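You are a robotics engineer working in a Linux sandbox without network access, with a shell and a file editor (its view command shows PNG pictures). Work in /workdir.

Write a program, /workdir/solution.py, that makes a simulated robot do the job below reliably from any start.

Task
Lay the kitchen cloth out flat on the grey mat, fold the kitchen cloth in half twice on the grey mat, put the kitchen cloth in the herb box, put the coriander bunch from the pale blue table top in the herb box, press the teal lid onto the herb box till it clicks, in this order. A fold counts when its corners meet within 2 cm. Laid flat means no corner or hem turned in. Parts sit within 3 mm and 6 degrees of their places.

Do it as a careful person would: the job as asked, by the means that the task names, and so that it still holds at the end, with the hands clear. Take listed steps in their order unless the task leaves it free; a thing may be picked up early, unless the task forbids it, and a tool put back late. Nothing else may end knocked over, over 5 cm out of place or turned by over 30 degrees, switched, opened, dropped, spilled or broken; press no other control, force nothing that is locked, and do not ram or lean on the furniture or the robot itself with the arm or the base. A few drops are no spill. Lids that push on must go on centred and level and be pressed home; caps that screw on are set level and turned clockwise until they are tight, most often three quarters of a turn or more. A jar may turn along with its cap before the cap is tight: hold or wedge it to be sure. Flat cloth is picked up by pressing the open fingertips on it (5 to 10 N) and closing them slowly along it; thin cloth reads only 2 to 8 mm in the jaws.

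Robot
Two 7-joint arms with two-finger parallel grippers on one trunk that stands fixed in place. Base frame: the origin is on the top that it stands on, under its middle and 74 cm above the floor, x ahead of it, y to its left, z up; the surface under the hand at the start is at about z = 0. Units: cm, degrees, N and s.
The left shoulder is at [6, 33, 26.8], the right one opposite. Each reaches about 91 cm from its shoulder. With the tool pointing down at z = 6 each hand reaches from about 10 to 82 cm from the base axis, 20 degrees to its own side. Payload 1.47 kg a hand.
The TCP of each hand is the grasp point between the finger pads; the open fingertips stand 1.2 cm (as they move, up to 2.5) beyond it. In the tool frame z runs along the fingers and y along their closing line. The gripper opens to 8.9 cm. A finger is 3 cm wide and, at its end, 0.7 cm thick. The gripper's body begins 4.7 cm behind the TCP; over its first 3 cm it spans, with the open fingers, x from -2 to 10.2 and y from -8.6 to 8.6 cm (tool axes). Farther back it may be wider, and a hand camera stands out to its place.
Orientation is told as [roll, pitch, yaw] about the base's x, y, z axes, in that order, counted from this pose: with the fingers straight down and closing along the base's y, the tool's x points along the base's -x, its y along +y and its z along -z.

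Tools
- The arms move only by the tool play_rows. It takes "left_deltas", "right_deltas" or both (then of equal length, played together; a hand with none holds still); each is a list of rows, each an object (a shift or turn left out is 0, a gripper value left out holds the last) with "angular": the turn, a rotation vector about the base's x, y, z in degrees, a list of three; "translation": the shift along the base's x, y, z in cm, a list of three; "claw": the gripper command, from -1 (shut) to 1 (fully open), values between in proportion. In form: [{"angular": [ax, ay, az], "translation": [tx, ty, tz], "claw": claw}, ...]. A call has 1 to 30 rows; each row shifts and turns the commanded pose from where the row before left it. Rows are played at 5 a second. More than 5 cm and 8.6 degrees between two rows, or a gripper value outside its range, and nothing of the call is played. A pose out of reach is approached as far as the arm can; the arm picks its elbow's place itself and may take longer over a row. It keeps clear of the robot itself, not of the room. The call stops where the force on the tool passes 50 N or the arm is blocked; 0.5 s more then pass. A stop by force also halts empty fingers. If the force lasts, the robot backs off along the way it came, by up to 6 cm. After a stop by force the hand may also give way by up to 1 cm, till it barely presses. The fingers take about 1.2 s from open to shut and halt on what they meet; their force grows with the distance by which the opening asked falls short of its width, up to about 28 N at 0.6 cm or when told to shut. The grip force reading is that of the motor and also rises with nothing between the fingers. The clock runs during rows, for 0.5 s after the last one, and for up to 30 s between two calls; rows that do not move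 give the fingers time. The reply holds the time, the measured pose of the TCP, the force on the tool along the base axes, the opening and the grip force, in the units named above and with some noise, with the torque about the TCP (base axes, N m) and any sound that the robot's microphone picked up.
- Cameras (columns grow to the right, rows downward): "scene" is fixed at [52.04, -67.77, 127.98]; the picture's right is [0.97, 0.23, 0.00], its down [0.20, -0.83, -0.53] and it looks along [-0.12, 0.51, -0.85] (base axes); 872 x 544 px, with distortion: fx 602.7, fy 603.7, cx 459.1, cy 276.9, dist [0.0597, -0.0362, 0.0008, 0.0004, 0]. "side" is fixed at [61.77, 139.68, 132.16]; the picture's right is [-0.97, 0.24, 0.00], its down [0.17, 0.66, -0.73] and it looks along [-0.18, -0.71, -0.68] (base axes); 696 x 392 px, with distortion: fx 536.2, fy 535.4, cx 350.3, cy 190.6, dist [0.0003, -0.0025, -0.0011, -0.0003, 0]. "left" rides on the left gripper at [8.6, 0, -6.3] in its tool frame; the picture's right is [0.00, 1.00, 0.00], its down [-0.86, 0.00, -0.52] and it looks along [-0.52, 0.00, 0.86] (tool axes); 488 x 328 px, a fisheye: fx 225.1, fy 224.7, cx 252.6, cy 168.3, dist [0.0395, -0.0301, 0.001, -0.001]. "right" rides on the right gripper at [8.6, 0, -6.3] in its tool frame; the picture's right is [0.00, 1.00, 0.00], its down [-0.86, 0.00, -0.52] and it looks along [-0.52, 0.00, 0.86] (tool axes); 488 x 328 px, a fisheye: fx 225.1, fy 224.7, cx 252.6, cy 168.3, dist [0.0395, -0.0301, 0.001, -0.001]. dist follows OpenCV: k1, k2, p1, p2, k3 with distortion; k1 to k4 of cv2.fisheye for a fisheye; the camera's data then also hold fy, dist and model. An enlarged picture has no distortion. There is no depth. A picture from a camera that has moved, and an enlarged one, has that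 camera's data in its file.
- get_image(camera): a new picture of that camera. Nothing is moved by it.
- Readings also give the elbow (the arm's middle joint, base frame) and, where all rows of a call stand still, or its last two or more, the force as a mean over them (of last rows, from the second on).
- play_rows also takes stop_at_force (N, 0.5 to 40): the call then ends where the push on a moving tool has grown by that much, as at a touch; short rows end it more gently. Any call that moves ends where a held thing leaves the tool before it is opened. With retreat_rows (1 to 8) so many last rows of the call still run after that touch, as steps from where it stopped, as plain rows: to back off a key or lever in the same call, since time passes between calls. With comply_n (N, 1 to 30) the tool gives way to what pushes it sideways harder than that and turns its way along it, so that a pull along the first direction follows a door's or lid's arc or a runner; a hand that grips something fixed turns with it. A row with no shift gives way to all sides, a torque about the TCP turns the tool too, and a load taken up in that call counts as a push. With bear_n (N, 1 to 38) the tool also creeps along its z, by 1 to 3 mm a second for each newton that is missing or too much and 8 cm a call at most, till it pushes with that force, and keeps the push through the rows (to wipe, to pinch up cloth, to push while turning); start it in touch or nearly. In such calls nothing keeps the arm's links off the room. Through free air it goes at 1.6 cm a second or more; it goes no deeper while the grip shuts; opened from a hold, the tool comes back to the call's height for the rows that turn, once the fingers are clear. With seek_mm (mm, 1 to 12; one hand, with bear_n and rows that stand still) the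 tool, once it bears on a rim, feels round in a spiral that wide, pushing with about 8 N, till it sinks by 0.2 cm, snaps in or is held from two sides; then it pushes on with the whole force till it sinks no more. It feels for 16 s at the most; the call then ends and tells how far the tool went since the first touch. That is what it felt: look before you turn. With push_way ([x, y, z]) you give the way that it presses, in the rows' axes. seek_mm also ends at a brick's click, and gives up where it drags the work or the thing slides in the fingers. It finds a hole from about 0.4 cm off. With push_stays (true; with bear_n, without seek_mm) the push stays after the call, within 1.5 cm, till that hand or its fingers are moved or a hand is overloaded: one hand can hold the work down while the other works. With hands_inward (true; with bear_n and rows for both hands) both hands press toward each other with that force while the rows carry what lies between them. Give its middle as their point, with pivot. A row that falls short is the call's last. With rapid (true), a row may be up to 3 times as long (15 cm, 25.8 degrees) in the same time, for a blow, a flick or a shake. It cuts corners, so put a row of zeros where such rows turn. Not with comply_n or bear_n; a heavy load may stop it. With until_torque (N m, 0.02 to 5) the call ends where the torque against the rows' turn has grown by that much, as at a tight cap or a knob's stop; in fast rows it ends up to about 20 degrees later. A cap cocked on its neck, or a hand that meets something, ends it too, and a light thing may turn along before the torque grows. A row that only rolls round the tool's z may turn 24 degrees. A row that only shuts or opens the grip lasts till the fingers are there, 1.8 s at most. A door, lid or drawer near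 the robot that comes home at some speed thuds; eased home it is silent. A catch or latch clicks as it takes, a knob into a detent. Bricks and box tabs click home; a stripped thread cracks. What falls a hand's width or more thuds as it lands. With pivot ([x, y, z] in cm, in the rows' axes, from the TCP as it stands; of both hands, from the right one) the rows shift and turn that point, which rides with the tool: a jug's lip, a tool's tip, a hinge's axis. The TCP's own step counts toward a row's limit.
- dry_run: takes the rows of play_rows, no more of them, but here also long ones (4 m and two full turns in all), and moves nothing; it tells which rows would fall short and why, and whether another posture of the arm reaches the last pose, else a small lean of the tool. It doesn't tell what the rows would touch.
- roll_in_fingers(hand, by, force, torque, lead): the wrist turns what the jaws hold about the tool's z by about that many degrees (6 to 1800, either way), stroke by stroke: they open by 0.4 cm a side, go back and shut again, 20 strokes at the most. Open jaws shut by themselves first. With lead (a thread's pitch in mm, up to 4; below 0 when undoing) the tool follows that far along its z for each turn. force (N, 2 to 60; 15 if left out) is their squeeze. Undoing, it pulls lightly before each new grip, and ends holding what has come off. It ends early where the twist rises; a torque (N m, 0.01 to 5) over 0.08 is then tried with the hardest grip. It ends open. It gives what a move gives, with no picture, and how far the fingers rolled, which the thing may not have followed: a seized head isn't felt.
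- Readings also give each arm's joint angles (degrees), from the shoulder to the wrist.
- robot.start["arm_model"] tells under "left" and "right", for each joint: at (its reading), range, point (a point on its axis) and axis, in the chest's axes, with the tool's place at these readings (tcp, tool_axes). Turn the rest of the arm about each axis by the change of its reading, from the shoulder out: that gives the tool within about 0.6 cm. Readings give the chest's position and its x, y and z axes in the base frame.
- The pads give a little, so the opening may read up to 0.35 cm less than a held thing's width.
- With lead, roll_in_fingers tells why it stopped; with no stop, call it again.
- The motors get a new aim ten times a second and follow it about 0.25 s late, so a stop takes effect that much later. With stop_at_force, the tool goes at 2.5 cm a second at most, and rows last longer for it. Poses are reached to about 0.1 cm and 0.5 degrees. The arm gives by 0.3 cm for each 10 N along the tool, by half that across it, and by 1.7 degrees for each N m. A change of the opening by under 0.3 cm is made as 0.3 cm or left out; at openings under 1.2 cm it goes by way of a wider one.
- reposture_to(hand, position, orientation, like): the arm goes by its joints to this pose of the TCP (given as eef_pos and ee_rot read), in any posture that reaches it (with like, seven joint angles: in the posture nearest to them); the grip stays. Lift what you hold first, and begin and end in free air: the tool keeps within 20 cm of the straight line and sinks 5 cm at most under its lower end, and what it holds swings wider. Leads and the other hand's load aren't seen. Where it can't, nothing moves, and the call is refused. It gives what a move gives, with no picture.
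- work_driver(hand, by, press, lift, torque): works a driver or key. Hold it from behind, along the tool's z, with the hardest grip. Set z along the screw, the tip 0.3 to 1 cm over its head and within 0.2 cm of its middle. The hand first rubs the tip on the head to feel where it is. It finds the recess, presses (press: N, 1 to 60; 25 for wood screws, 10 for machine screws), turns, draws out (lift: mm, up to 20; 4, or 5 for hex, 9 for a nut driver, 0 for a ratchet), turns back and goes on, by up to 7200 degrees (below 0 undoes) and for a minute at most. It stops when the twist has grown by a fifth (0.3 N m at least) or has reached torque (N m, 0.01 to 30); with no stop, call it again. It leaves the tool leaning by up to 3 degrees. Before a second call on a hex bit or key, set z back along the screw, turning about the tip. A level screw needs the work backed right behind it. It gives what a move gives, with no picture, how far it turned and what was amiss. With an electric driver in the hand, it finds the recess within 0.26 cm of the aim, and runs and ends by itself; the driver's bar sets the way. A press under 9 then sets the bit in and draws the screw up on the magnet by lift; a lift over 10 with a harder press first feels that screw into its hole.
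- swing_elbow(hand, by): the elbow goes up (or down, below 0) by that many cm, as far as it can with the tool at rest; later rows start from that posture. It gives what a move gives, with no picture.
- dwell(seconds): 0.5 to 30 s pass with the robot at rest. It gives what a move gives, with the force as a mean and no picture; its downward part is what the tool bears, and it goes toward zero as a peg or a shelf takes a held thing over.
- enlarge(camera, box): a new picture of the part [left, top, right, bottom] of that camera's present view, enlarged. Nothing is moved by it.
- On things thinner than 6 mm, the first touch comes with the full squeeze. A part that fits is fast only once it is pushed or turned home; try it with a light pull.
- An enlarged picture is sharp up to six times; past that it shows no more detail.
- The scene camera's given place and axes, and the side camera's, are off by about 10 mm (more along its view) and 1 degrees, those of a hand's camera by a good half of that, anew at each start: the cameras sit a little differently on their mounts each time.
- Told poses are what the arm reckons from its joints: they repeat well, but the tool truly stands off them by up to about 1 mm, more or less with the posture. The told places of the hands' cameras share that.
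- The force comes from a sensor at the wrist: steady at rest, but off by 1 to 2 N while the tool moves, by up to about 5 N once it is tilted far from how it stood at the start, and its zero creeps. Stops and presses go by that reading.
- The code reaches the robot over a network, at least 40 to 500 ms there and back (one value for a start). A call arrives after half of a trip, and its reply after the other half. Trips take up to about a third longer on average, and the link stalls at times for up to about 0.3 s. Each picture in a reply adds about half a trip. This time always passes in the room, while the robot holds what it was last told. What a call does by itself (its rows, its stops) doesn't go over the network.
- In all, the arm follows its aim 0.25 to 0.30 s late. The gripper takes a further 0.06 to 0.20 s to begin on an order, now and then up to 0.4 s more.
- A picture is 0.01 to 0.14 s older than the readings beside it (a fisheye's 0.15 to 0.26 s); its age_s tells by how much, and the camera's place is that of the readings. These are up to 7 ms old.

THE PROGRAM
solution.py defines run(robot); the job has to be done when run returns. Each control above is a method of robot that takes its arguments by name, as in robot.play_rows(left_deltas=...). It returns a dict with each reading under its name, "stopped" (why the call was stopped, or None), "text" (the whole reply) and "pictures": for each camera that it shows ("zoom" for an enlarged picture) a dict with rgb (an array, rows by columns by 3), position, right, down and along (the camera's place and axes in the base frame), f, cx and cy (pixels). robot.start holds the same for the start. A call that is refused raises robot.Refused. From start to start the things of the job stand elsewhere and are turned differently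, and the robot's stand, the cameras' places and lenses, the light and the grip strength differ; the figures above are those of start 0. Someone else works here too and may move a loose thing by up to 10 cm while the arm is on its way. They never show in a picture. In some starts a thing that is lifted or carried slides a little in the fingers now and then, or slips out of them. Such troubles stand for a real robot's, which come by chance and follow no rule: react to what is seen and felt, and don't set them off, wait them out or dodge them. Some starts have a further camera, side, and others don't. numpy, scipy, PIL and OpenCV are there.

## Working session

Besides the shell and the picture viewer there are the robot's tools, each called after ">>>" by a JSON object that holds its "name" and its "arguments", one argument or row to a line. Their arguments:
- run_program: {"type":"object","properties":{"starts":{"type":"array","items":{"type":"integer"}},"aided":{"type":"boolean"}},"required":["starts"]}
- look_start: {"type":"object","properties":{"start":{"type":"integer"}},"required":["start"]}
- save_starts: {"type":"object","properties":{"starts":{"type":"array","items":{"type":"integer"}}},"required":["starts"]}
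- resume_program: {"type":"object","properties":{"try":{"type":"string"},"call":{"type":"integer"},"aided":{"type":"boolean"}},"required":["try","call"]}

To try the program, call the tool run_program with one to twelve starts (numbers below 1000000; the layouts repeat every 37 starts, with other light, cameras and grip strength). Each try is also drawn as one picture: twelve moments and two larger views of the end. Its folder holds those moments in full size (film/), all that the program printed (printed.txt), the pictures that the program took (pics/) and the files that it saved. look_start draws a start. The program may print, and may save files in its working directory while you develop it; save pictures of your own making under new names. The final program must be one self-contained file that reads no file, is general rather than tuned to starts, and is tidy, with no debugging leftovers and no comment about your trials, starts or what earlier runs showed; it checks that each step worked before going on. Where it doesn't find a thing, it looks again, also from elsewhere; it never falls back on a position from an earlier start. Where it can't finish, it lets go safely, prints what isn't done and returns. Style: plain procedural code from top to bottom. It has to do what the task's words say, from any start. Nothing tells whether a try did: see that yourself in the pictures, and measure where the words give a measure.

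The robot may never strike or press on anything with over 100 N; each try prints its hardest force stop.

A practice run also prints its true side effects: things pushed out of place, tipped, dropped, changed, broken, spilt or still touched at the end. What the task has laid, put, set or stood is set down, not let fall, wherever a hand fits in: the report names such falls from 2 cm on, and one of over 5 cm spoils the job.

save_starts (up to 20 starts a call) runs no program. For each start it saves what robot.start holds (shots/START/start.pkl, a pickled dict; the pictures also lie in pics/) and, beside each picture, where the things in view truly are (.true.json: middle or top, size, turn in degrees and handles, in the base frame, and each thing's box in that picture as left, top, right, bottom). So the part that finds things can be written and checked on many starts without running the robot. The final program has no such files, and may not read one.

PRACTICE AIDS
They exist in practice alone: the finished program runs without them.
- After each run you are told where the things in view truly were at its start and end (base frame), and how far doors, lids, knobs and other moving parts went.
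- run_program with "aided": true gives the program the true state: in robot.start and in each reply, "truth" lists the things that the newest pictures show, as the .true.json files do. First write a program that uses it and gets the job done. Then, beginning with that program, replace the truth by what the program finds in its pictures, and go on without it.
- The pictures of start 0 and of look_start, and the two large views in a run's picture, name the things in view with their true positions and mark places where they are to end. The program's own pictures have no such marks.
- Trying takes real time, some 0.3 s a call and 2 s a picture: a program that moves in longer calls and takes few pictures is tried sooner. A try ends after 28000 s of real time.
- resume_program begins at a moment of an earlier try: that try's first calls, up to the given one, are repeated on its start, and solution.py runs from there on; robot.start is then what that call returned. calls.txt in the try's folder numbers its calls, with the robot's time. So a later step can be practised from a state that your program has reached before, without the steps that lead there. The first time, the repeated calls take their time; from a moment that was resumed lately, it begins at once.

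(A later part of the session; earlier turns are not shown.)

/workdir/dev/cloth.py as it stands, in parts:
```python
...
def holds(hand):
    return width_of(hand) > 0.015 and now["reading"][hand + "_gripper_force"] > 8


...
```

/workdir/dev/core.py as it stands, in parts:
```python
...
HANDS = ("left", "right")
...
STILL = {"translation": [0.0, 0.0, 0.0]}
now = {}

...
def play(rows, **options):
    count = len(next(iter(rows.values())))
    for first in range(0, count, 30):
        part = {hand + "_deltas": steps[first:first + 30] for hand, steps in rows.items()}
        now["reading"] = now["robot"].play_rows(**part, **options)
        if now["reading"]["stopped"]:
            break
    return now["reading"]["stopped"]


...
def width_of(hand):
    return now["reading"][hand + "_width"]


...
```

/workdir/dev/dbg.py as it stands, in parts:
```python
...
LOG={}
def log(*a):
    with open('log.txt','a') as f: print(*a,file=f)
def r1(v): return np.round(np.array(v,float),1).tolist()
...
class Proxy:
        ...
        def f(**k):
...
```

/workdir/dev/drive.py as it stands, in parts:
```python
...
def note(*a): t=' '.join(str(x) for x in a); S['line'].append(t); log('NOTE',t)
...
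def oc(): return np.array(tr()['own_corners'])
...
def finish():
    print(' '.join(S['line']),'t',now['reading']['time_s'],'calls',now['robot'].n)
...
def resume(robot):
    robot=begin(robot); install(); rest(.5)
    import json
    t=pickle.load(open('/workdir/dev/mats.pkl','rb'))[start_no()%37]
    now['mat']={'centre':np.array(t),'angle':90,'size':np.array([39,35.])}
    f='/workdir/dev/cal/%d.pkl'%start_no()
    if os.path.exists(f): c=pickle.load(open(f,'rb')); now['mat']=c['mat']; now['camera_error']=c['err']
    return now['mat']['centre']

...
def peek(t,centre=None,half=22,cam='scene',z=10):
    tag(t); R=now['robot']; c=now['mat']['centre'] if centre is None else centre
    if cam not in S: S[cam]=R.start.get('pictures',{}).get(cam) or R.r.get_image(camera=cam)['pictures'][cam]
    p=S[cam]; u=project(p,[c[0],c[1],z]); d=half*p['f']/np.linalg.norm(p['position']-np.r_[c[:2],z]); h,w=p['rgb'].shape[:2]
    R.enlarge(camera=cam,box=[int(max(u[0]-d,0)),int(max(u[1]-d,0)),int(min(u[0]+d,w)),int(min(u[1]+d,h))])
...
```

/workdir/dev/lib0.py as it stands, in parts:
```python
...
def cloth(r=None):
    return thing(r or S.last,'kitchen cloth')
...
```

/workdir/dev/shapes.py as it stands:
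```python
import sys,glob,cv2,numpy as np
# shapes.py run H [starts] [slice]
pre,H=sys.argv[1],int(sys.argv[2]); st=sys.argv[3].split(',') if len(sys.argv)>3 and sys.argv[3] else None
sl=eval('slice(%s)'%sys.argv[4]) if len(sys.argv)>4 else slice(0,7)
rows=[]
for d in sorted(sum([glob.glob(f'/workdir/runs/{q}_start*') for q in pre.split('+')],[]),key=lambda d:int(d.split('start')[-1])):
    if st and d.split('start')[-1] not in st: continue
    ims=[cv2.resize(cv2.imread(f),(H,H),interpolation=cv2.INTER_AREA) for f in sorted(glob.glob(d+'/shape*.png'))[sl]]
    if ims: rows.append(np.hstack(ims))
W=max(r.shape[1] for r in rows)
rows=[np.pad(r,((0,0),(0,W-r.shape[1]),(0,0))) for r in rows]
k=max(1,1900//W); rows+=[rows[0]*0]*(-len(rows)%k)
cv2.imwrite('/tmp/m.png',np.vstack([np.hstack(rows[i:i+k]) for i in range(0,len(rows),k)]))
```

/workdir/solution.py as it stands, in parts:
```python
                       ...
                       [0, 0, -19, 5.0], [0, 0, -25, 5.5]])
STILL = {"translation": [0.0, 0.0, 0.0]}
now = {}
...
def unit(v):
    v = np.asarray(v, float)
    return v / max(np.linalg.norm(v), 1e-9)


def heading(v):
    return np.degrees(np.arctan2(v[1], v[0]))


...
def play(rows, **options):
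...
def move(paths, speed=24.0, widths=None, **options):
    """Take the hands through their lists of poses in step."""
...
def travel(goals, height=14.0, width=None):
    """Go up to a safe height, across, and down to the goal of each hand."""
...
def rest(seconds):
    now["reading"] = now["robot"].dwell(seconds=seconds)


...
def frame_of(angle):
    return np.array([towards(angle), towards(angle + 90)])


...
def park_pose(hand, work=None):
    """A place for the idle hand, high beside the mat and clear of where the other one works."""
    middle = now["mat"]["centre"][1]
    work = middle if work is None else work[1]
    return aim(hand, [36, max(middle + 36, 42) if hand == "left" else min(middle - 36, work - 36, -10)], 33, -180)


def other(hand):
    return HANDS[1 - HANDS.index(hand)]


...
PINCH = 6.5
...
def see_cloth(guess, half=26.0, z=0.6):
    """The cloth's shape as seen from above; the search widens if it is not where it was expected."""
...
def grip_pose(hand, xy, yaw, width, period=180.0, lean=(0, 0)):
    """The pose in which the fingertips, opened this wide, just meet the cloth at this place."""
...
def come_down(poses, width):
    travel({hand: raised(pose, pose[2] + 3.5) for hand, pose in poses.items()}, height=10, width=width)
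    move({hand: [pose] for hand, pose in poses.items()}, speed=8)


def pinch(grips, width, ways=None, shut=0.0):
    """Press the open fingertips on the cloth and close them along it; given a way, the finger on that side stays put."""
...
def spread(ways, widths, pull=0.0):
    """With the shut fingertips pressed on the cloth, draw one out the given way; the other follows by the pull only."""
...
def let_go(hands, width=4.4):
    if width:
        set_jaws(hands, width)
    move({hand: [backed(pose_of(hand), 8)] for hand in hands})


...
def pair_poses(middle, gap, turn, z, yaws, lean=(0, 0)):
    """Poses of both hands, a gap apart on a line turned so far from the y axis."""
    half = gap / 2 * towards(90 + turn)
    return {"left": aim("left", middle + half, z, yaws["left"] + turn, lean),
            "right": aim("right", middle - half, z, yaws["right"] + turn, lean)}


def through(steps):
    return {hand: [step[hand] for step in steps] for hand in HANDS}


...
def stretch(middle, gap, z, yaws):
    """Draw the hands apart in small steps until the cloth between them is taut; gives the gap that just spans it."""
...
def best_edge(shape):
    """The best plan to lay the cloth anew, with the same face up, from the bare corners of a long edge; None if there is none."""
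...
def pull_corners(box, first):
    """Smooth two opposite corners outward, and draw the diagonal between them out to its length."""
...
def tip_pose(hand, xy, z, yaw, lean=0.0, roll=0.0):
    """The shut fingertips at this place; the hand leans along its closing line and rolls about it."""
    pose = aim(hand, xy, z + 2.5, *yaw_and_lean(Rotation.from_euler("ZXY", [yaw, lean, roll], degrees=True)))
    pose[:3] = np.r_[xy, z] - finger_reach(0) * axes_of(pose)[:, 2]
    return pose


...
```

```bash
cd /workdir/dev; python3 - <<'EOF'
s=open('core.py').read()
s=s.replace('''        now["reading"] = now["robot"].play_rows(**part, **options)
''','''        now["reading"] = now["robot"].play_rows(**part, **options)
        now["claw"].update({hand: row["claw"] for hand, steps in rows.items() for row in steps if "claw" in row})
''')
s=s.replace('now = {}','now = {"claw": dict.fromkeys(HANDS, 1.0)}')
open('core.py','w').write(s)
s=open('cloth.py').read()
s=s.replace('''width_of(hand) > 0.015 and now["reading"][hand + "_gripper_force"] > 8''','''now["claw"][hand] == -1 and width_of(hand) > 0.015''')
open('cloth.py','w').write(s)
s=open('drive.py').read()
s=s.replace("    import json\n","    now['claw']={h:-1.0 if robot.start.get(h+'_width',9)<.8 else 1.0 for h in HANDS}\n")
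open('drive.py','w').write(s)
EOF
python3 shapes.py 125 270 6,16,28 0,7; for s in 6 16 28; do grep -E "^NOTE" ../runs/125_start$s/log.txt | cut -c6- | tr '\n' ' ' | cut -c1-900; echo; echo; done
```

```text
[0.25] p 0.41 t0 e1 r28/0.20 t3 e7 l32/0.27 t0 e1 r28/0.24 notip t2 e4 l34/0.24 apexl u0.98 y-8 t2 e1 l35/0.15 apexr u0.97 y-9 layr-1 c0.5 p 0.36 gap30.0 [0.8] laylr+1 c0.0 p 0.27 0.36 gap21.4 [0.97] pull1 41.0/40.7 g1.2 [0.99] pull0 40.9/41.6 g1.2 [0.98] laylr+1 c0.0 p 0.32 0.36 gap21.0 [0.98] pull1 41.5/40.5 g1.3 [0.99] pull0 40.6/41.9 g1.3 CAP 


[0.25] p 0.97 t0 e1 r29/0.00 t0 e0 r30/0.24 t2 e1 l36/0.20 apexl u0.95 y-5 t2 e1 l36/0.20 apexr u0.96 y-6 layr-1 c0.8 p 0.32 gap29.8 [0.89] laylr+1 c0.0 p 0.48 0.71 gap20.3 [0.95] pull1 41.1/40.0 g2.2 [0.98] laylr+1 c0.0 p 0.43 0.97 gap21.6 [0.95] pull1 41.3/40.5 g2.1 [0.97] laylr+1 c0.0 p 0.41 0.41 gap22.0 [0.95] pull1 40.8/40.8 g2.0 [0.96] laylr+1 c0.0 p 0.32 0.28 gap21.5 CAP 


[0.25] p 0.68 t2 e0 r25/0.20 t0 e1 l38/0.20 apexl u0.97 y7 layl-1 c0.4 p 1.88 gap28.5 [0.42] p 0.32 t2 e3 r37/0.16 t0 e5 l34/0.32 apexl u0.97 y12 layl-1 c0.4 p 0.64 gap30.9 [0.76] laylr+1 c0.0 p 0.32 0.28 gap21.9 [0.98] pull0 41.1/41.4 g1.4 [0.95] pull1 42.0/39.1 g1.4 [0.99] laylr+1 c0.0 p 0.32 0.32 gap21.3 [0.99] pull0 41.3/41.1 g1.4 [0.98] pull1 41.8/40.1 g1.2 CAP 
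```

View /tmp/m.png

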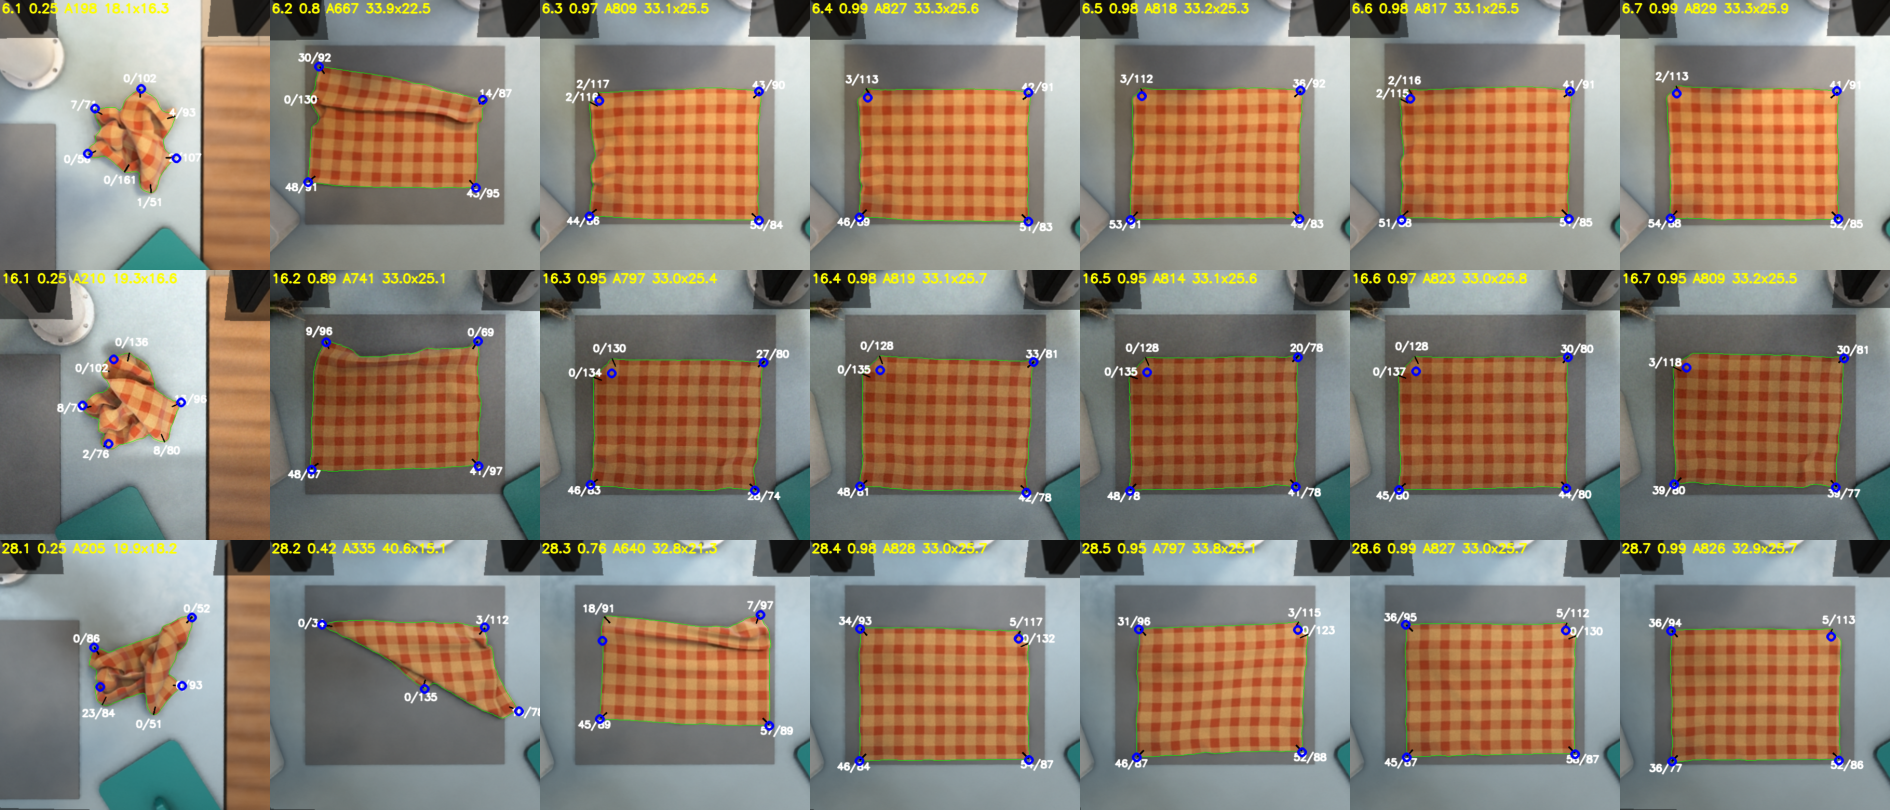

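```bash
cd /workdir/runs; for s in 16 6 28; do python3 - $s <<'EOF'
import sys,re
L=open(f'/workdir/runs/125_start{sys.argv[1]}/log.txt').read().split('\n')
idx=[i for i,l in enumerate(L) if l.startswith('NOTE laylr')]
i=idx[1]; n=0; out=[]
for l in L[i:]:
    if l.startswith('SEEN'): out.append(l[:230]); break
    if l[:1].isdigit(): n=l.split()[0]
    if l.strip().startswith('r n'): r=re.search(r'\[.*?\]',l).group()
    if l.strip().startswith('cloth'): out.append(f'{n} {r} {l.strip()[6:]}')
print('\n'.join(out[3:6]+out[-8:])); print()
EOF
done; grep -h "^SEEN" 125_start{6,16,28}/log.txt | wc -l; for s in 6 16 28; do awk '/^[0-9]/{n=$1} /^SEEN/{printf "%s:%s ", $2,n}' 125_start$s/log.txt; echo; done
```

```text
138 [42.2, 2.7, 3.0] [[43.3, 1.5, 0.4], [24.9, 0.5, 0.4], [23.3, 30.0, 0.9], [44.3, 24.1, 0.4]] 0.84 top3.6
139 [12.0, 2.6, 26.4] [[13.1, 2.2, 21.7], [9.1, -0.1, 6.2], [11.2, 27.5, 6.1], [13.4, 23.6, 22.5]] 0.28 top26.8
140 [12.4, 2.5, 27.0] [[13.5, 2.1, 22.5], [12.8, 0.5, 7.2], [11.3, 27.6, 6.6], [13.5, 24.1, 23.0]] 0.24 top27.5
143 [40.8, 3.5, 3.2] [[42.3, 2.7, 0.9], [24.8, -0.3, 0.4], [21.5, 28.9, 1.1], [42.3, 23.5, 0.4]] 0.8 top3.6
144 [40.7, 3.5, 3.0] [[42.5, 2.7, 0.7], [24.8, -0.3, 0.4], [21.5, 28.9, 1.0], [42.2, 23.4, 0.4]] 0.8 top3.6
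145 [44.1, -0.1, 2.1] [[48.1, -3.6, 0.4], [25.0, -0.2, 0.4], [22.2, 28.9, 1.3], [47.4, 28.6, 0.3]] 0.95 top1.7
146 [44.1, -0.1, 2.1] [[48.1, -3.6, 0.4], [25.0, -0.2, 0.4], [22.2, 28.9, 1.3], [47.4, 28.6, 0.3]] 0.95 top1.7
147 [44.0, -0.4, 9.7] [[48.0, -3.5, 0.6], [25.1, -0.2, 0.4], [22.2, 28.9, 1.3], [47.2, 28.5, 0.9]] 0.95 top1.3
148 [44.2, -0.1, 10.2] [[48.0, -3.5, 0.6], [25.1, -0.2, 0.4], [22.2, 28.9, 1.3], [47.2, 28.5, 0.9]] 0.95 top1.3
149 [36.0, -23.1, 32.9] [[48.0, -3.5, 0.6], [25.1, -0.2, 0.4], [22.2, 28.9, 1.3], [47.2, 28.5, 0.9]] 0.95 top1.3
SEEN 5 area 814 [32.2, 25.2] gaps [0.1, 2.1, 0.1, 0.0] diag [41.3, 40.5] [34.8, 12.6] 91.1 (0.95, 1.3, [[48.0, -3.5, 0.6], [25.1, -0.2, 0.4], [22.2, 28.9, 1.3], [47.2, 28.5, 0.9]])

172 [47.0, 7.5, 3.0] [[48.2, 6.5, 0.4], [29.4, 3.7, 0.4], [27.8, 34.6, 0.4], [48.4, 29.7, 0.4]] 0.85 top3.2
173 [16.9, 7.5, 26.3] [[17.2, 7.3, 22.3], [14.5, 4.7, 9.3], [15.9, 34.0, 7.7], [17.7, 28.8, 22.4]] 0.29 top26.2
174 [17.3, 7.3, 27.0] [[17.5, 7.0, 22.8], [18.4, 4.8, 10.4], [15.2, 34.6, 7.9], [18.1, 29.3, 23.0]] 0.24 top26.9
176 [45.5, 8.7, 3.1] [[46.5, 8.1, 0.4], [29.4, 3.6, 0.4], [27.9, 34.4, 0.4], [46.9, 28.4, 0.4]] 0.78 top3.5
177 [45.5, 8.8, 3.0] [[46.5, 8.1, 0.4], [29.4, 3.6, 0.4], [27.9, 34.4, 0.4], [47.0, 28.3, 0.4]] 0.78 top3.5
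178 [49.1, 5.4, 2.2] [[52.9, 2.0, 0.4], [29.3, 3.6, 0.4], [28.0, 34.4, 0.4], [52.9, 34.4, 0.4]] 0.98 top1.3
179 [49.1, 5.4, 2.2] [[52.9, 2.0, 0.4], [29.3, 3.6, 0.4], [27.9, 34.4, 0.4], [52.9, 34.4, 0.4]] 0.98 top1.3
180 [49.1, 5.0, 9.5] [[52.7, 1.9, 0.6], [29.3, 3.6, 0.4], [27.9, 34.4, 0.4], [52.5, 34.2, 0.5]] 0.98 top1.3
181 [49.0, 5.4, 10.2] [[52.7, 1.9, 0.6], [29.3, 3.6, 0.4], [27.9, 34.4, 0.4], [52.5, 34.2, 0.5]] 0.98 top1.3
182 [36.0, -18.0, 33.0] [[52.7, 1.9, 0.6], [29.3, 3.6, 0.4], [27.9, 34.4, 0.4], [52.5, 34.2, 0.5]] 0.98 top1.3
SEEN 6 area 818 [32.4, 25.1] gaps [0.9, 1.3, 0.4, 0.3] diag [41.5, 40.5] [39.7, 18.1] 90.8 (0.98, 1.3, [[52.7, 1.9, 0.6], [29.3, 3.6, 0.4], [27.9, 34.4, 0.4], [52.5, 34.2, 0.5]])

171 [46.6, 18.6, 3.0] [[47.4, 40.7, 0.4], [28.0, 43.8, 0.4], [26.9, 12.9, 0.4], [48.0, 17.5, 0.5]] 0.86 top3.3
172 [17.0, 17.6, 26.1] [[17.5, 38.0, 22.2], [17.4, 41.6, 7.0], [13.7, 11.4, 6.3], [18.9, 16.3, 22.3]] 0.25 top26.5
173 [17.3, 17.3, 27.1] [[18.0, 38.7, 22.8], [18.2, 41.6, 7.6], [15.6, 11.5, 7.3], [19.2, 16.0, 23.3]] 0.27 top27.3
175 [45.5, 18.7, 3.1] [[46.6, 37.9, 0.4], [28.8, 42.9, 0.4], [27.2, 12.1, 0.4], [48.2, 17.4, 0.6]] 0.8 top3.6
176 [45.4, 18.8, 3.0] [[46.6, 37.9, 0.4], [28.8, 42.9, 0.4], [27.2, 12.1, 0.4], [48.1, 17.5, 0.6]] 0.8 top3.6
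177 [48.9, 15.5, 2.1] [[53.0, 44.2, 0.4], [28.9, 42.8, 0.4], [27.8, 11.9, 0.4], [53.4, 12.3, 0.5]] 0.99 top1.1
178 [48.9, 15.5, 2.2] [[53.0, 44.2, 0.4], [28.9, 42.8, 0.4], [27.8, 11.9, 0.4], [53.4, 12.3, 0.5]] 0.99 top1.1
179 [49.0, 15.0, 9.6] [[52.8, 44.3, 0.5], [28.9, 42.8, 0.4], [27.8, 11.9, 0.4], [53.0, 12.1, 1.1]] 0.99 top1.2
180 [48.8, 15.4, 10.1] [[52.8, 44.3, 0.5], [28.9, 42.8, 0.4], [27.8, 11.9, 0.4], [53.0, 12.1, 1.1]] 0.99 top1.2
181 [36.0, -10.0, 32.9] [[52.8, 44.3, 0.5], [28.9, 42.8, 0.4], [27.8, 11.9, 0.4], [53.0, 12.1, 1.1]] 0.99 top1.2
SEEN 7 area 827 [32.5, 25.2] gaps [1.4, 0.4, 0.1, 0.1] diag [41.3, 41.1] [40.0, 28.2] 90.3 (0.99, 1.2, [[52.8, 44.3, 0.5], [28.9, 42.8, 0.4], [27.8, 11.9, 0.4], [53.0, 12.1, 1.1]])

23
1:18 2:138 3:154 4:161 5:168 6:183 7:190 
1:18 2:112 3:127 4:134 5:150 6:157 7:172 8:179 
1:18 2:76 3:137 4:152 5:160 6:167 7:182 8:190 
```

```bash
cd /workdir/dev; cat > e_tuck.py <<'EOF'
import sys; sys.path.insert(0,'/workdir/dev')
from drive import *
def corner_info(box,i):
    c=box['corners'][i]; f=frame_of(box['angle']); way=unit(np.sign((c-box['centre'])@f.T)@f)
    return c,way,('left' if c[1]>box['centre'][1] else 'right')
def tc(c):
    o=oc(); j=np.linalg.norm(o[:,:2]-c,axis=1).argmin(); return r1(o[j]-np.r_[c,0])
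def rub(box,i):
    c,way,h=corner_info(box,i); g=box['gaps'][i]
    travel({other(h):park_pose(other(h))})
    p=grip_pose(h,c-(g+0.8)*way,heading(way)-90,0); come_down({h:p},0)
    play({h:[STILL]*2},bear_n=8); note('pre',tc(c))
    play({h:[{'translation':[*(-0.5*way),0]}]*10},bear_n=8); note('rub',tc(c))
    let_go([h],None); note('up',tc(c))
def run(robot):
    m=resume(robot); LOG['cap']=40
    try:
        sh=cloth.see_cloth(m); box=sh['box']; i=box['gaps'].argmax(); note(r1(box['gaps']))
        c,way,h=corner_info(box,i); note(tc(c),'way',r1(way))
        rub(box,i); sh=cloth.see_cloth(m); note(r1(sh['box']['gaps']))
        cloth.pull_corners(sh['box'],i%2); sh=cloth.see_cloth(m); note(r1(sh['box']['gaps']),tc(c))
    except Cap: note('CAP')
    except Exception as e: note('EXC',repr(e)[:90]); log(traceback.format_exc())
    finish()
EOF
cp e_tuck.py ../solution.py; for s in 1 2 7 15 5 8 19; do echo "== $s"; grep -E "^NOTE" ../runs/125_start$s/log.txt | cut -c6- | tr '\n' ' ' | sed 's/STRIP.*//' | cut -c1-700; echo; done
```

```text
== 1
[0.25] p 0.86 t0 e6 r28/0.16 t2 e4 l32/0.23 t0 e1 r30/0.23 t2 e1 l33/0.20 apexl u0.92 y-7 t2 e2 l34/0.20 apexr none t0 e4 r33/0.23 t2 e2 l37/0.20 apexr none t0 e1 r37/0.16 t2 e3 l33/0.20 apexr none CAP 

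== 2
[0.27] p 0.72 t0 e2 r30/0.16 t2 e1 l36/0.00 t2 e2 l36/0.03 TROUBLE(stopped in row 11 (left hand): the held thing left the tool;) [0.25] p 0.67 t0 e3 r26/0.19 t2 e1 l31/0.13 t0 e1 r37/0.24 apexl none t2 e1 l34/0.19 t0 e1 r30/0.24 notip t2 e2 l37/0.16 CAP 

== 7
[0.25] p 0.81 t1 e3 r31/0.11 t2 e9 l24/0.27 t2 e0 r29/0.00 t2 e0 r29/0.24 t3 e6 l26/0.00 t0 e5 l32/0.19 t2 e1 r32/0.16 TROUBLE(the cloth does not come to hang from one corner) [0.24] p 0.84 notip t3 e6 r14/0.24 TROUBLE(stopped in row 5 (right hand): the held thing left the tool;) [0.18] p 0.76 CAP 

== 15
[0.27] p 0.72 t0 e1 r26/0.20 t2 e7 l28/0.36 notip t0 e1 r29/0.23 t2 e1 l33/0.29 apexl none t2 e1 l32/0.23 t0 e1 r36/0.23 apexl u0.97 y-4 t3 e2 l26/0.00 t2 e2 l36/0.23 apexr u0.97 y-3 layr-1 c1.4 p 0.52 gap29.7 CAP 

== 5
[0.26] p 0.3 t0 e1 r28/0.18 t2 e2 l36/0.18 apexl u0.75 y-6 t2 e2 l35/0.22 apexr u0.98 y5 t0 e1 r36/0.22 apexl u0.97 y-4 t2 e2 l34/0.22 apexr u0.97 y-5 layr-1 c0.3 p 0.7 gap27.1 [0.88] laylr+1 c0.0 p 0.33 0.37 gap21.5 [0.94] pull1 41.8/39.5 g0.3 [0.98] FLAT@156 [41.5, 40.9] [41.3, 40.7] p 0.22 0.55 [0.51] 

== 8
[0.26] p 0.4 t0 e1 r25/0.20 notip t2 e2 l37/0.32 apexl u0.95 y-4 t2 e0 l38/0.16 apexr u0.95 y-5 layr-1 c0.2 p 0.48 gap28.4 [0.83] laylr+1 c0.0 p 0.28 1.24 gap23.4 [0.97] pull1 41.6/40.5 g0.3 [0.98] FLAT@128 [41.4, 41.0] [41.4, 40.5] p 0.24 0.24 [0.52] 

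== 19
[0.3] p 0.87 t3 e8 r27/0.25 t1 e2 l30/0.19 t3 e3 r33/0.19 apexl u0.98 y8 layl-1 c0.1 p 0.28 gap28.3 [0.75] laylr+1 c0.1 p 0.31 0.93 gap22.8 [0.98] laylr+1 c0.0 p 0.31 1.05 gap22.5 [1.0] pull1 41.2/41.5 g1.3 [1.0] pull0 41.2/41.9 g1.1 [1.0] laylr+1 c0.0 p 0.28 0.96 gap23.1 [0.99] pull1 41.7/41.2 g1.1 [1.0] FLAT@162 [41.6, 41.7] [41.5, 40.6] p 0.25 0.25 [0.52] 
```

>>> {"name": "resume_program", "arguments": {
  "try": "125_start16",
  "call": 134,
  "aided": true
}}

```text
start 16: the program ran to its end; ended at 353 s after 20 calls; force stops 0; side effects: none; picture: runs/130_start16/film.png
truly, at the start (base frame, cm): kitchen cloth middle [23.9, 46.5, 2.0], its own corners [[23.9, 36.9, 0.3], [31.3, 41.9, 0.1], [23.3, 55.9, 0.1], [15.0, 42.9, 0.1]], 25% lying open; grey mat top [31.4, 13.0, 0.3], turned -90.0 degrees; herb box top [39.2, -21.9, 0.4], turned -77.0 degrees; coriander bunch middle [13.1, -15.1, 1.7], turned 88.0 degrees; herb box middle [39.2, -21.9, 3.5], turned -77.0 degrees; herb box lid middle [53.2, 44.6, 1.8], turned 29.0 degrees; rack post middle [35.4, -40.0, 10.1], turned -90.0 degrees; rack post middle [29.4, -40.0, 10.1], turned -90.0 degrees
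truly, at the end (base frame, cm): kitchen cloth middle [35.6, 13.4, 0.5], its own corners [[47.1, -3.5, 0.5], [27.1, 3.0, 0.4], [23.4, 30.1, 1.1], [48.7, 28.8, 0.8]], 94% lying open; grey mat top [31.4, 13.0, 0.3], turned -90.0 degrees; herb box top [39.2, -21.9, 0.4], turned -77.0 degrees; coriander bunch middle [13.1, -15.1, 1.7], turned 88.0 degrees; herb box middle [39.2, -21.9, 3.5], turned -77.0 degrees; herb box lid middle [53.2, 44.6, 1.8], turned 29.0 degrees; rack post middle [35.4, -40.0, 10.1], turned -90.0 degrees; rack post middle [29.4, -40.0, 10.1], turned -90.0 degrees; rack post middle [23.4, -40.0, 10.1], turned -90.0 degrees; rack post middle [17.4, -40.0, 10.1], turned -90.0 degrees; post holder middle [26.4, -40.0, 1.8], turned -90.0 degrees; yellow basket middle [28.4, -54.5, 3.1], turned 0.0 degrees
[0.98] [0.0, 2.2, 0.3, 0.0] [2.7, 3.4, 0.4] way [-0.7, -0.7] pre [2.7, 3.4, 0.4] rub [6.3, 6.8, 0.4] up [5.6, 6.5, 0.4] [0.92] [0.1, 5.6, 0.4, 0.0] pull1 41.4/40.1 g5.6 [0.94] [0.1, 4.9, 0.3, 0.1] [5.1, 6.0, 0.4] t 352.0 calls 18
```

```bash
cd /workdir/dev; python3 shapes.py 130 420
```

```text
(no output)
```

```bash
cd /workdir/dev; python3 - <<'EOF'
s=open('e_tuck.py').read()
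s=s[:s.index('def run')]+'''
def lift(box,i):
    c,way,h=corner_info(box,i); g=box['gaps'][i]
    travel({other(h):park_pose(other(h))})
    place=c-8.5*way; yaw=heading(way)-90
    cloth.pinch({h:grip_pose(h,place,yaw,4.0)},4.0,{h:-way}); note('pin',tc(c))
    move({h:[tip_pose(h,place,11,yaw)]},speed=10); rest(1.5); note('hang',tc(place)); peek('hang',place,12,z=7)
    move({h:[tip_pose(h,place+6*way,11,yaw)]},speed=10); rest(1); note('out',tc(place+6*way))
    move({h:[tip_pose(h,place+6*way,8,yaw)]},speed=10); note('touch',tc(place+6*way)); peek('hang',place,12,z=7)
    move({h:[tip_pose(h,place+1*way,5,yaw),tip_pose(h,place,.6,yaw)]},speed=10); note('down',tc(c))
    cloth.spread({h:way},{h:5.0},1.0); let_go([h],None); note('up',tc(c))
def run(robot):
    m=resume(robot); LOG['cap']=40
    try:
        sh=cloth.see_cloth(m); box=sh['box']; i=box['gaps'].argmax(); note(r1(box['gaps']))
        c,way,h=corner_info(box,i); note(tc(c),'way',r1(way))
        lift(box,i); sh=cloth.see_cloth(m); note(r1(sh['box']['gaps']))
    except Cap: note('CAP')
    except Exception as e: note('EXC',repr(e)[:90]); log(traceback.format_exc())
    finish()
'''
open('e_tuck.py','w').write(s)
EOF
cp e_tuck.py ../solution.py
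```

```text
(no output)
```

>>> {"name": "resume_program", "arguments": {
  "try": "125_start16",
  "call": 134,
  "aided": true
}}

```text
start 16: the program ran to its end; ended at 354 s after 24 calls; force stops 0; side effects: none; picture: runs/131_start16/film.png
truly, at the start (base frame, cm): kitchen cloth middle [23.9, 46.5, 2.0], its own corners [[23.9, 36.9, 0.3], [31.3, 41.9, 0.1], [23.3, 55.9, 0.1], [15.0, 42.9, 0.1]], 25% lying open; grey mat top [31.4, 13.0, 0.3], turned -90.0 degrees; herb box top [39.2, -21.9, 0.4], turned -77.0 degrees; coriander bunch middle [13.1, -15.1, 1.7], turned 88.0 degrees; herb box middle [39.2, -21.9, 3.5], turned -77.0 degrees; herb box lid middle [53.2, 44.6, 1.8], turned 29.0 degrees; rack post middle [35.4, -40.0, 10.1], turned -90.0 degrees; rack post middle [29.4, -40.0, 10.1], turned -90.0 degrees
truly, at the end (base frame, cm): kitchen cloth middle [28.6, 3.0, 1.1], its own corners [[23.0, -12.4, 0.1], [23.8, -1.9, 1.6], [21.6, 13.4, 1.3], [44.7, 11.3, 0.6]], 51% lying open; grey mat top [31.4, 13.0, 0.3], turned -90.0 degrees; herb box top [39.2, -21.9, 0.4], turned -77.0 degrees; coriander bunch middle [13.1, -15.1, 1.7], turned 88.0 degrees; herb box middle [39.2, -21.9, 3.5], turned -77.0 degrees; herb box lid middle [53.2, 44.6, 1.8], turned 29.0 degrees; rack post middle [35.4, -40.0, 10.1], turned -90.0 degrees; rack post middle [29.4, -40.0, 10.1], turned -90.0 degrees; rack post middle [23.4, -40.0, 10.1], turned -90.0 degrees; rack post middle [17.4, -40.0, 10.1], turned -90.0 degrees; post holder middle [26.4, -40.0, 1.8], turned -90.0 degrees; yellow basket middle [28.4, -54.5, 3.1], turned 0.0 degrees
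[0.98] [0.1, 2.2, 0.3, 0.0] [2.7, 3.4, 0.4] way [-0.7, -0.7] p 0.56 pin [5.5, 6.0, 0.3] hang [1.4, 0.5, 7.2] out [1.5, 0.6, 7.7] touch [1.2, 0.3, 4.4] down [4.1, 4.2, 1.8] up [1.8, 1.1, 1.6] [0.51] [2.7, 2.8, 1.2, 1.2] t 353.7 calls 21
```

```bash
cd /workdir/dev; python3 show.py 131 all 4 400
```

```text
(no output)
```

View /tmp/m.png

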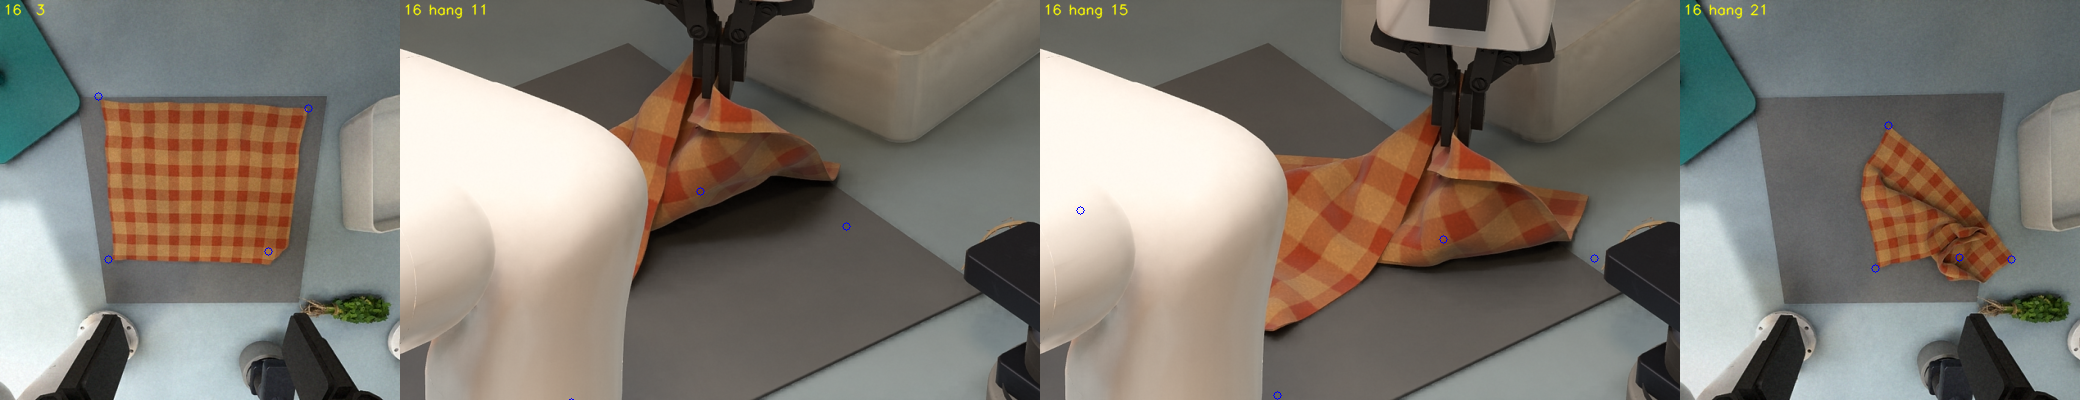

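```bash
cd /workdir/dev; python3 - <<'EOF'
s=open('e_tuck.py').read()
s=s[:s.index('def run')]+'''
def run(robot):
    m=resume(robot); LOG['cap']=60
    try:
        sh=cloth.see_cloth(m); plan=cloth.best_edge(sh)
        start,end,yaws=plan['start'],plan['end'],plan['yaws']; start=start+[14,0]
        cloth.pinch(plan['grips'],PINCH,plan['ways']); move(through(plan['lift'][:3]+[pair_poses(start,plan['gap'],0,29,yaws)]),speed=15)
        gap=cloth.stretch(start,plan['gap'],29,yaws)
        def st(t): o=oc(); note(t,r1(o[1]-[*start,0]),r1(o[2]-[*start,0]))
        st('h0'); peek('h',start+[0,-12],9,z=9); rest(20); st('h20'); peek('h',start+[0,-12],9,z=9)
        play({h:[{'translation':[0,0,z]} for z in (9,0,-9,0,9,0,-9,0,0)] for h in HANDS},rapid=True); rest(2); st('shake'); peek('h',start+[0,-12],9,z=9)
        move(through([pair_poses(start+[x,0],gap,0,z,yaws) for x,z in ((6,27),(4,22),(-10,16))]),speed=12); st('back'); peek('h',start+[0,-12],12,z=3)
        move(through([pair_poses(start+[x,0],gap,0,z,yaws) for x,z in ((0,29),)]),speed=12); rest(2); st('up'); peek('h',start+[0,-12],9,z=9)
    except Cap: note('CAP')
    except Exception as e: note('EXC',repr(e)[:90]); log(traceback.format_exc())
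    finish()
'''
open('e_tuck.py','w').write(s)
EOF
cp e_tuck.py ../solution.py
```

```text
(no output)
```

>>> {"name": "resume_program", "arguments": {
  "try": "125_start16",
  "call": 134,
  "aided": true
}}

```text
start 16: the program ran to its end; ended at 370 s after 25 calls; force stops 0; side effects: hb cloth is still touched; picture: runs/132_start16/film.png
truly, at the start (base frame, cm): kitchen cloth middle [23.9, 46.5, 2.0], its own corners [[23.9, 36.9, 0.3], [31.3, 41.9, 0.1], [23.3, 55.9, 0.1], [15.0, 42.9, 0.1]], 25% lying open; grey mat top [31.4, 13.0, 0.3], turned -90.0 degrees; herb box top [39.2, -21.9, 0.4], turned -77.0 degrees; coriander bunch middle [13.1, -15.1, 1.7], turned 88.0 degrees; herb box middle [39.2, -21.9, 3.5], turned -77.0 degrees; herb box lid middle [53.2, 44.6, 1.8], turned 29.0 degrees; rack post middle [35.4, -40.0, 10.1], turned -90.0 degrees; rack post middle [29.4, -40.0, 10.1], turned -90.0 degrees
truly, at the end (base frame, cm): kitchen cloth middle [25.2, 13.0, 19.2], its own corners [[27.8, 2.0, 25.2], [26.5, -0.6, 10.0], [22.4, 29.3, 8.4], [27.4, 24.4, 25.0]], 23% lying open; grey mat top [31.4, 13.0, 0.3], turned -90.0 degrees; herb box top [39.2, -21.9, 0.4], turned -77.0 degrees; coriander bunch middle [13.1, -15.1, 1.7], turned 88.0 degrees; herb box middle [39.2, -21.9, 3.5], turned -77.0 degrees; herb box lid middle [53.2, 44.6, 1.8], turned 29.0 degrees
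[0.98] p 0.32 0.28 gap21.3 h0 [-0.6, -13.7, 9.9] [-4.2, 16.4, 8.4] h20 [-0.5, -13.6, 10.0] [-4.6, 16.4, 8.4] shake [-0.4, -13.7, 9.9] [-4.4, 16.3, 8.3] back [-3.1, -12.3, 2.5] [-4.9, 17.8, 0.4] up [0.2, -13.5, 10.0] [-4.3, 16.4, 8.4] t 369.9 calls 22
```

```bash
cd /workdir/dev; python3 show.py 132 h 3 400
```

```text
(no output)
```

View /tmp/m.png

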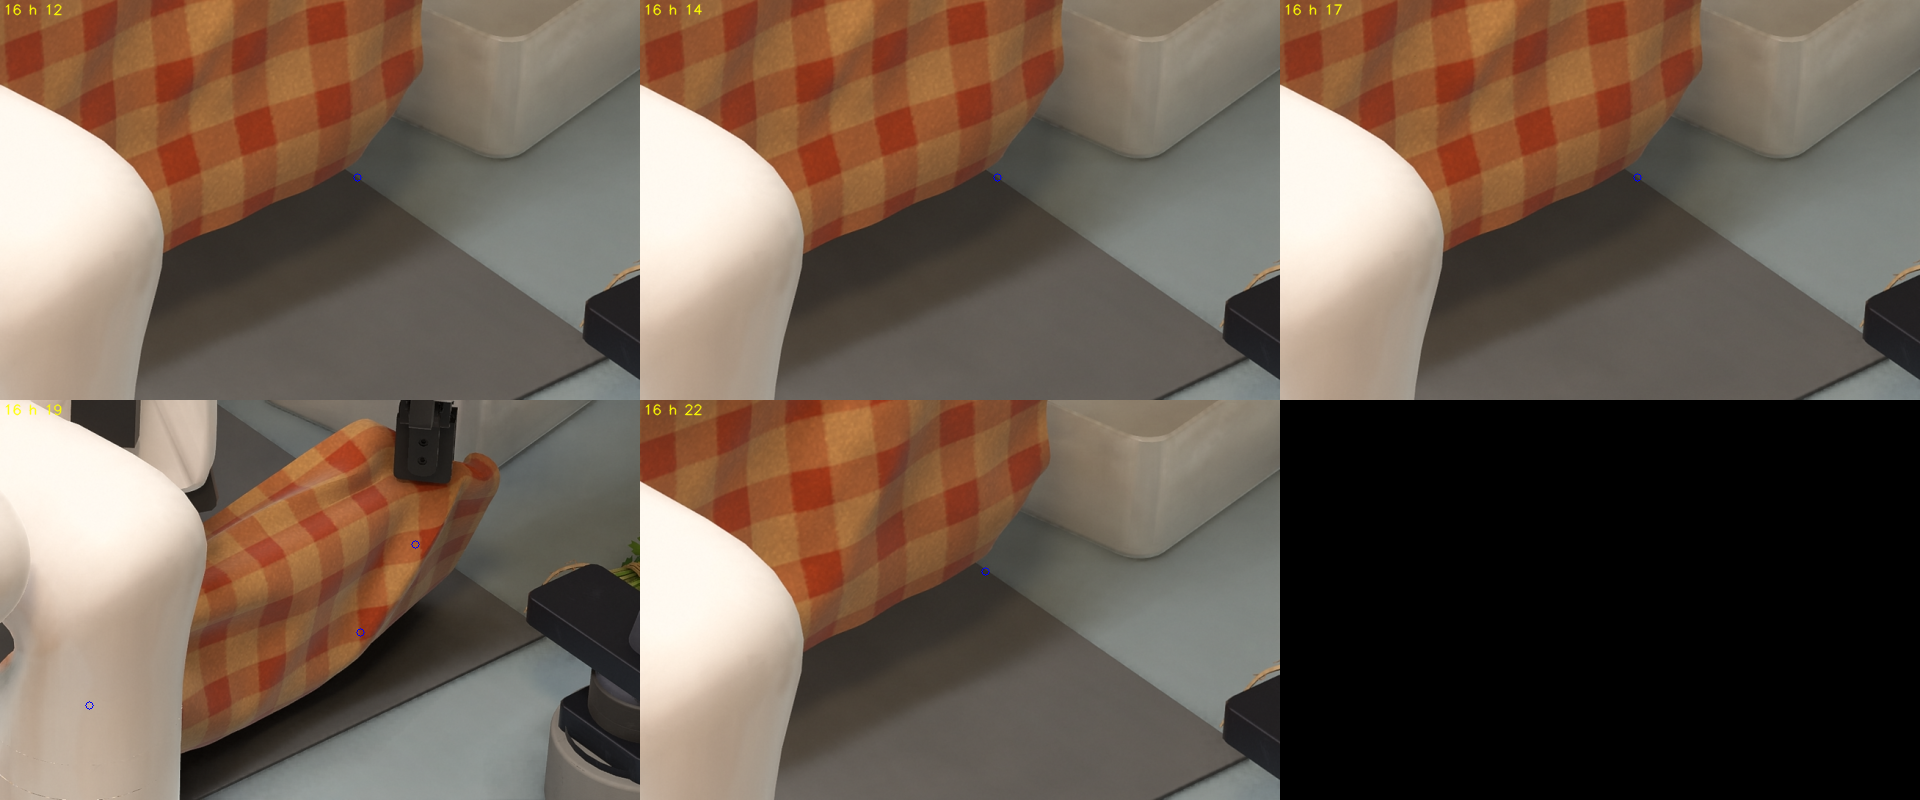

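```bash
cd /workdir/runs; python3 - <<'EOF'
import re,numpy as np
for s in (16,6,28,0,3,5,8,19):
    L=open(f'/workdir/runs/125_start{s}/log.txt').read().split('\n')
    first=[l for l in L if l.startswith(('NOTE layl-','NOTE layr-'))][-1][5:9]
    out=[]
    for i in [i for i,l in enumerate(L) if l.startswith('NOTE laylr')]:
        H=[]
        for l in L[i:]:
            if l.startswith('SEEN'): g=re.search(r'gaps (\[.*?\])',l).group(1); break
            if l.startswith('HANG'): H.append(np.array(eval(l[5:l.index(']]')+2])))
        c=H[-1]; low=c[np.argsort(c[:,2])[:2]]; low=low[np.argsort(low[:,1])]
        out.append(f'R{low[0].tolist()} L{low[1].tolist()} {g}')
    print(s,first); print('   '+'\n   '.join(out))
EOF
cd ../dev; python3 - <<'EOF'
import cv2,numpy as np
ims=[]
for s,n in ((16,2),(6,2),(28,3),(0,2),(3,2),(5,2),(8,2),(19,2)):
    ims.append(cv2.resize(cv2.imread(f'/workdir/runs/125_start{s}/shape{n:02d}.png'),(460,460),interpolation=cv2.INTER_AREA)[40:420])
cv2.imwrite('/tmp/m.png',np.vstack([np.hstack(ims[:4]),np.hstack(ims[4:])]))
EOF
```

```text
16 layr
   R[-2.3, -13.3, -19.7] L[-1.6, 15.3, -17.2] [0.1, 2.2, 0.5, 0.1]
   R[-0.5, -12.9, -20.1] L[-0.9, 14.6, -20.5] [0.1, 2.1, 0.1, 0.0]
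   R[-0.4, -13.8, -19.0] L[-1.1, 14.6, -20.8] [0.0, 2.0, 0.1, 0.1]
   R[0.9, -12.8, -18.4] L[-1.3, 14.6, -20.6] [0.0, 2.0, 0.1, 0.1]
6 layr
   R[-1.9, -16.2, -17.0] L[-1.3, 15.3, -20.2] [0.9, 1.2, 0.3, 0.3]
   R[-1.3, -13.4, -17.1] L[-1.8, 16.9, -19.1] [0.9, 1.3, 0.4, 0.3]
28 layl
   R[-1.4, -16.8, -19.7] L[-0.1, 14.9, -20.3] [1.4, 0.5, 0.2, 0.2]
   R[0.6, -15.6, -21.0] L[0.9, 14.4, -19.3] [1.4, 0.4, 0.1, 0.1]
0 layl
   R[-1.3, -16.9, -19.1] L[-0.2, 13.9, -20.7] [0.2, 0.8, 0.6, 0.0]
3 layr
   
5 layr
   R[-4.5, -13.4, -21.1] L[-4.1, 18.2, -18.9] [0.2, 0.3, 0.3, 0.3]
8 layr
   R[-3.7, -14.0, -21.0] L[-1.5, 17.8, -20.6] [0.3, 0.3, 0.3, 0.2]
19 layl
   R[-1.3, -15.3, -19.6] L[-2.4, 16.1, -20.2] [0.6, 3.4, 0.1, 0.2]
   R[1.8, -15.1, -18.9] L[-3.8, 16.3, -20.2] [0.6, 1.3, 0.1, 0.3]
   R[-0.6, -14.4, -19.3] L[-3.8, 16.7, -20.2] [0.3, 1.1, 0.0, 0.2]
```

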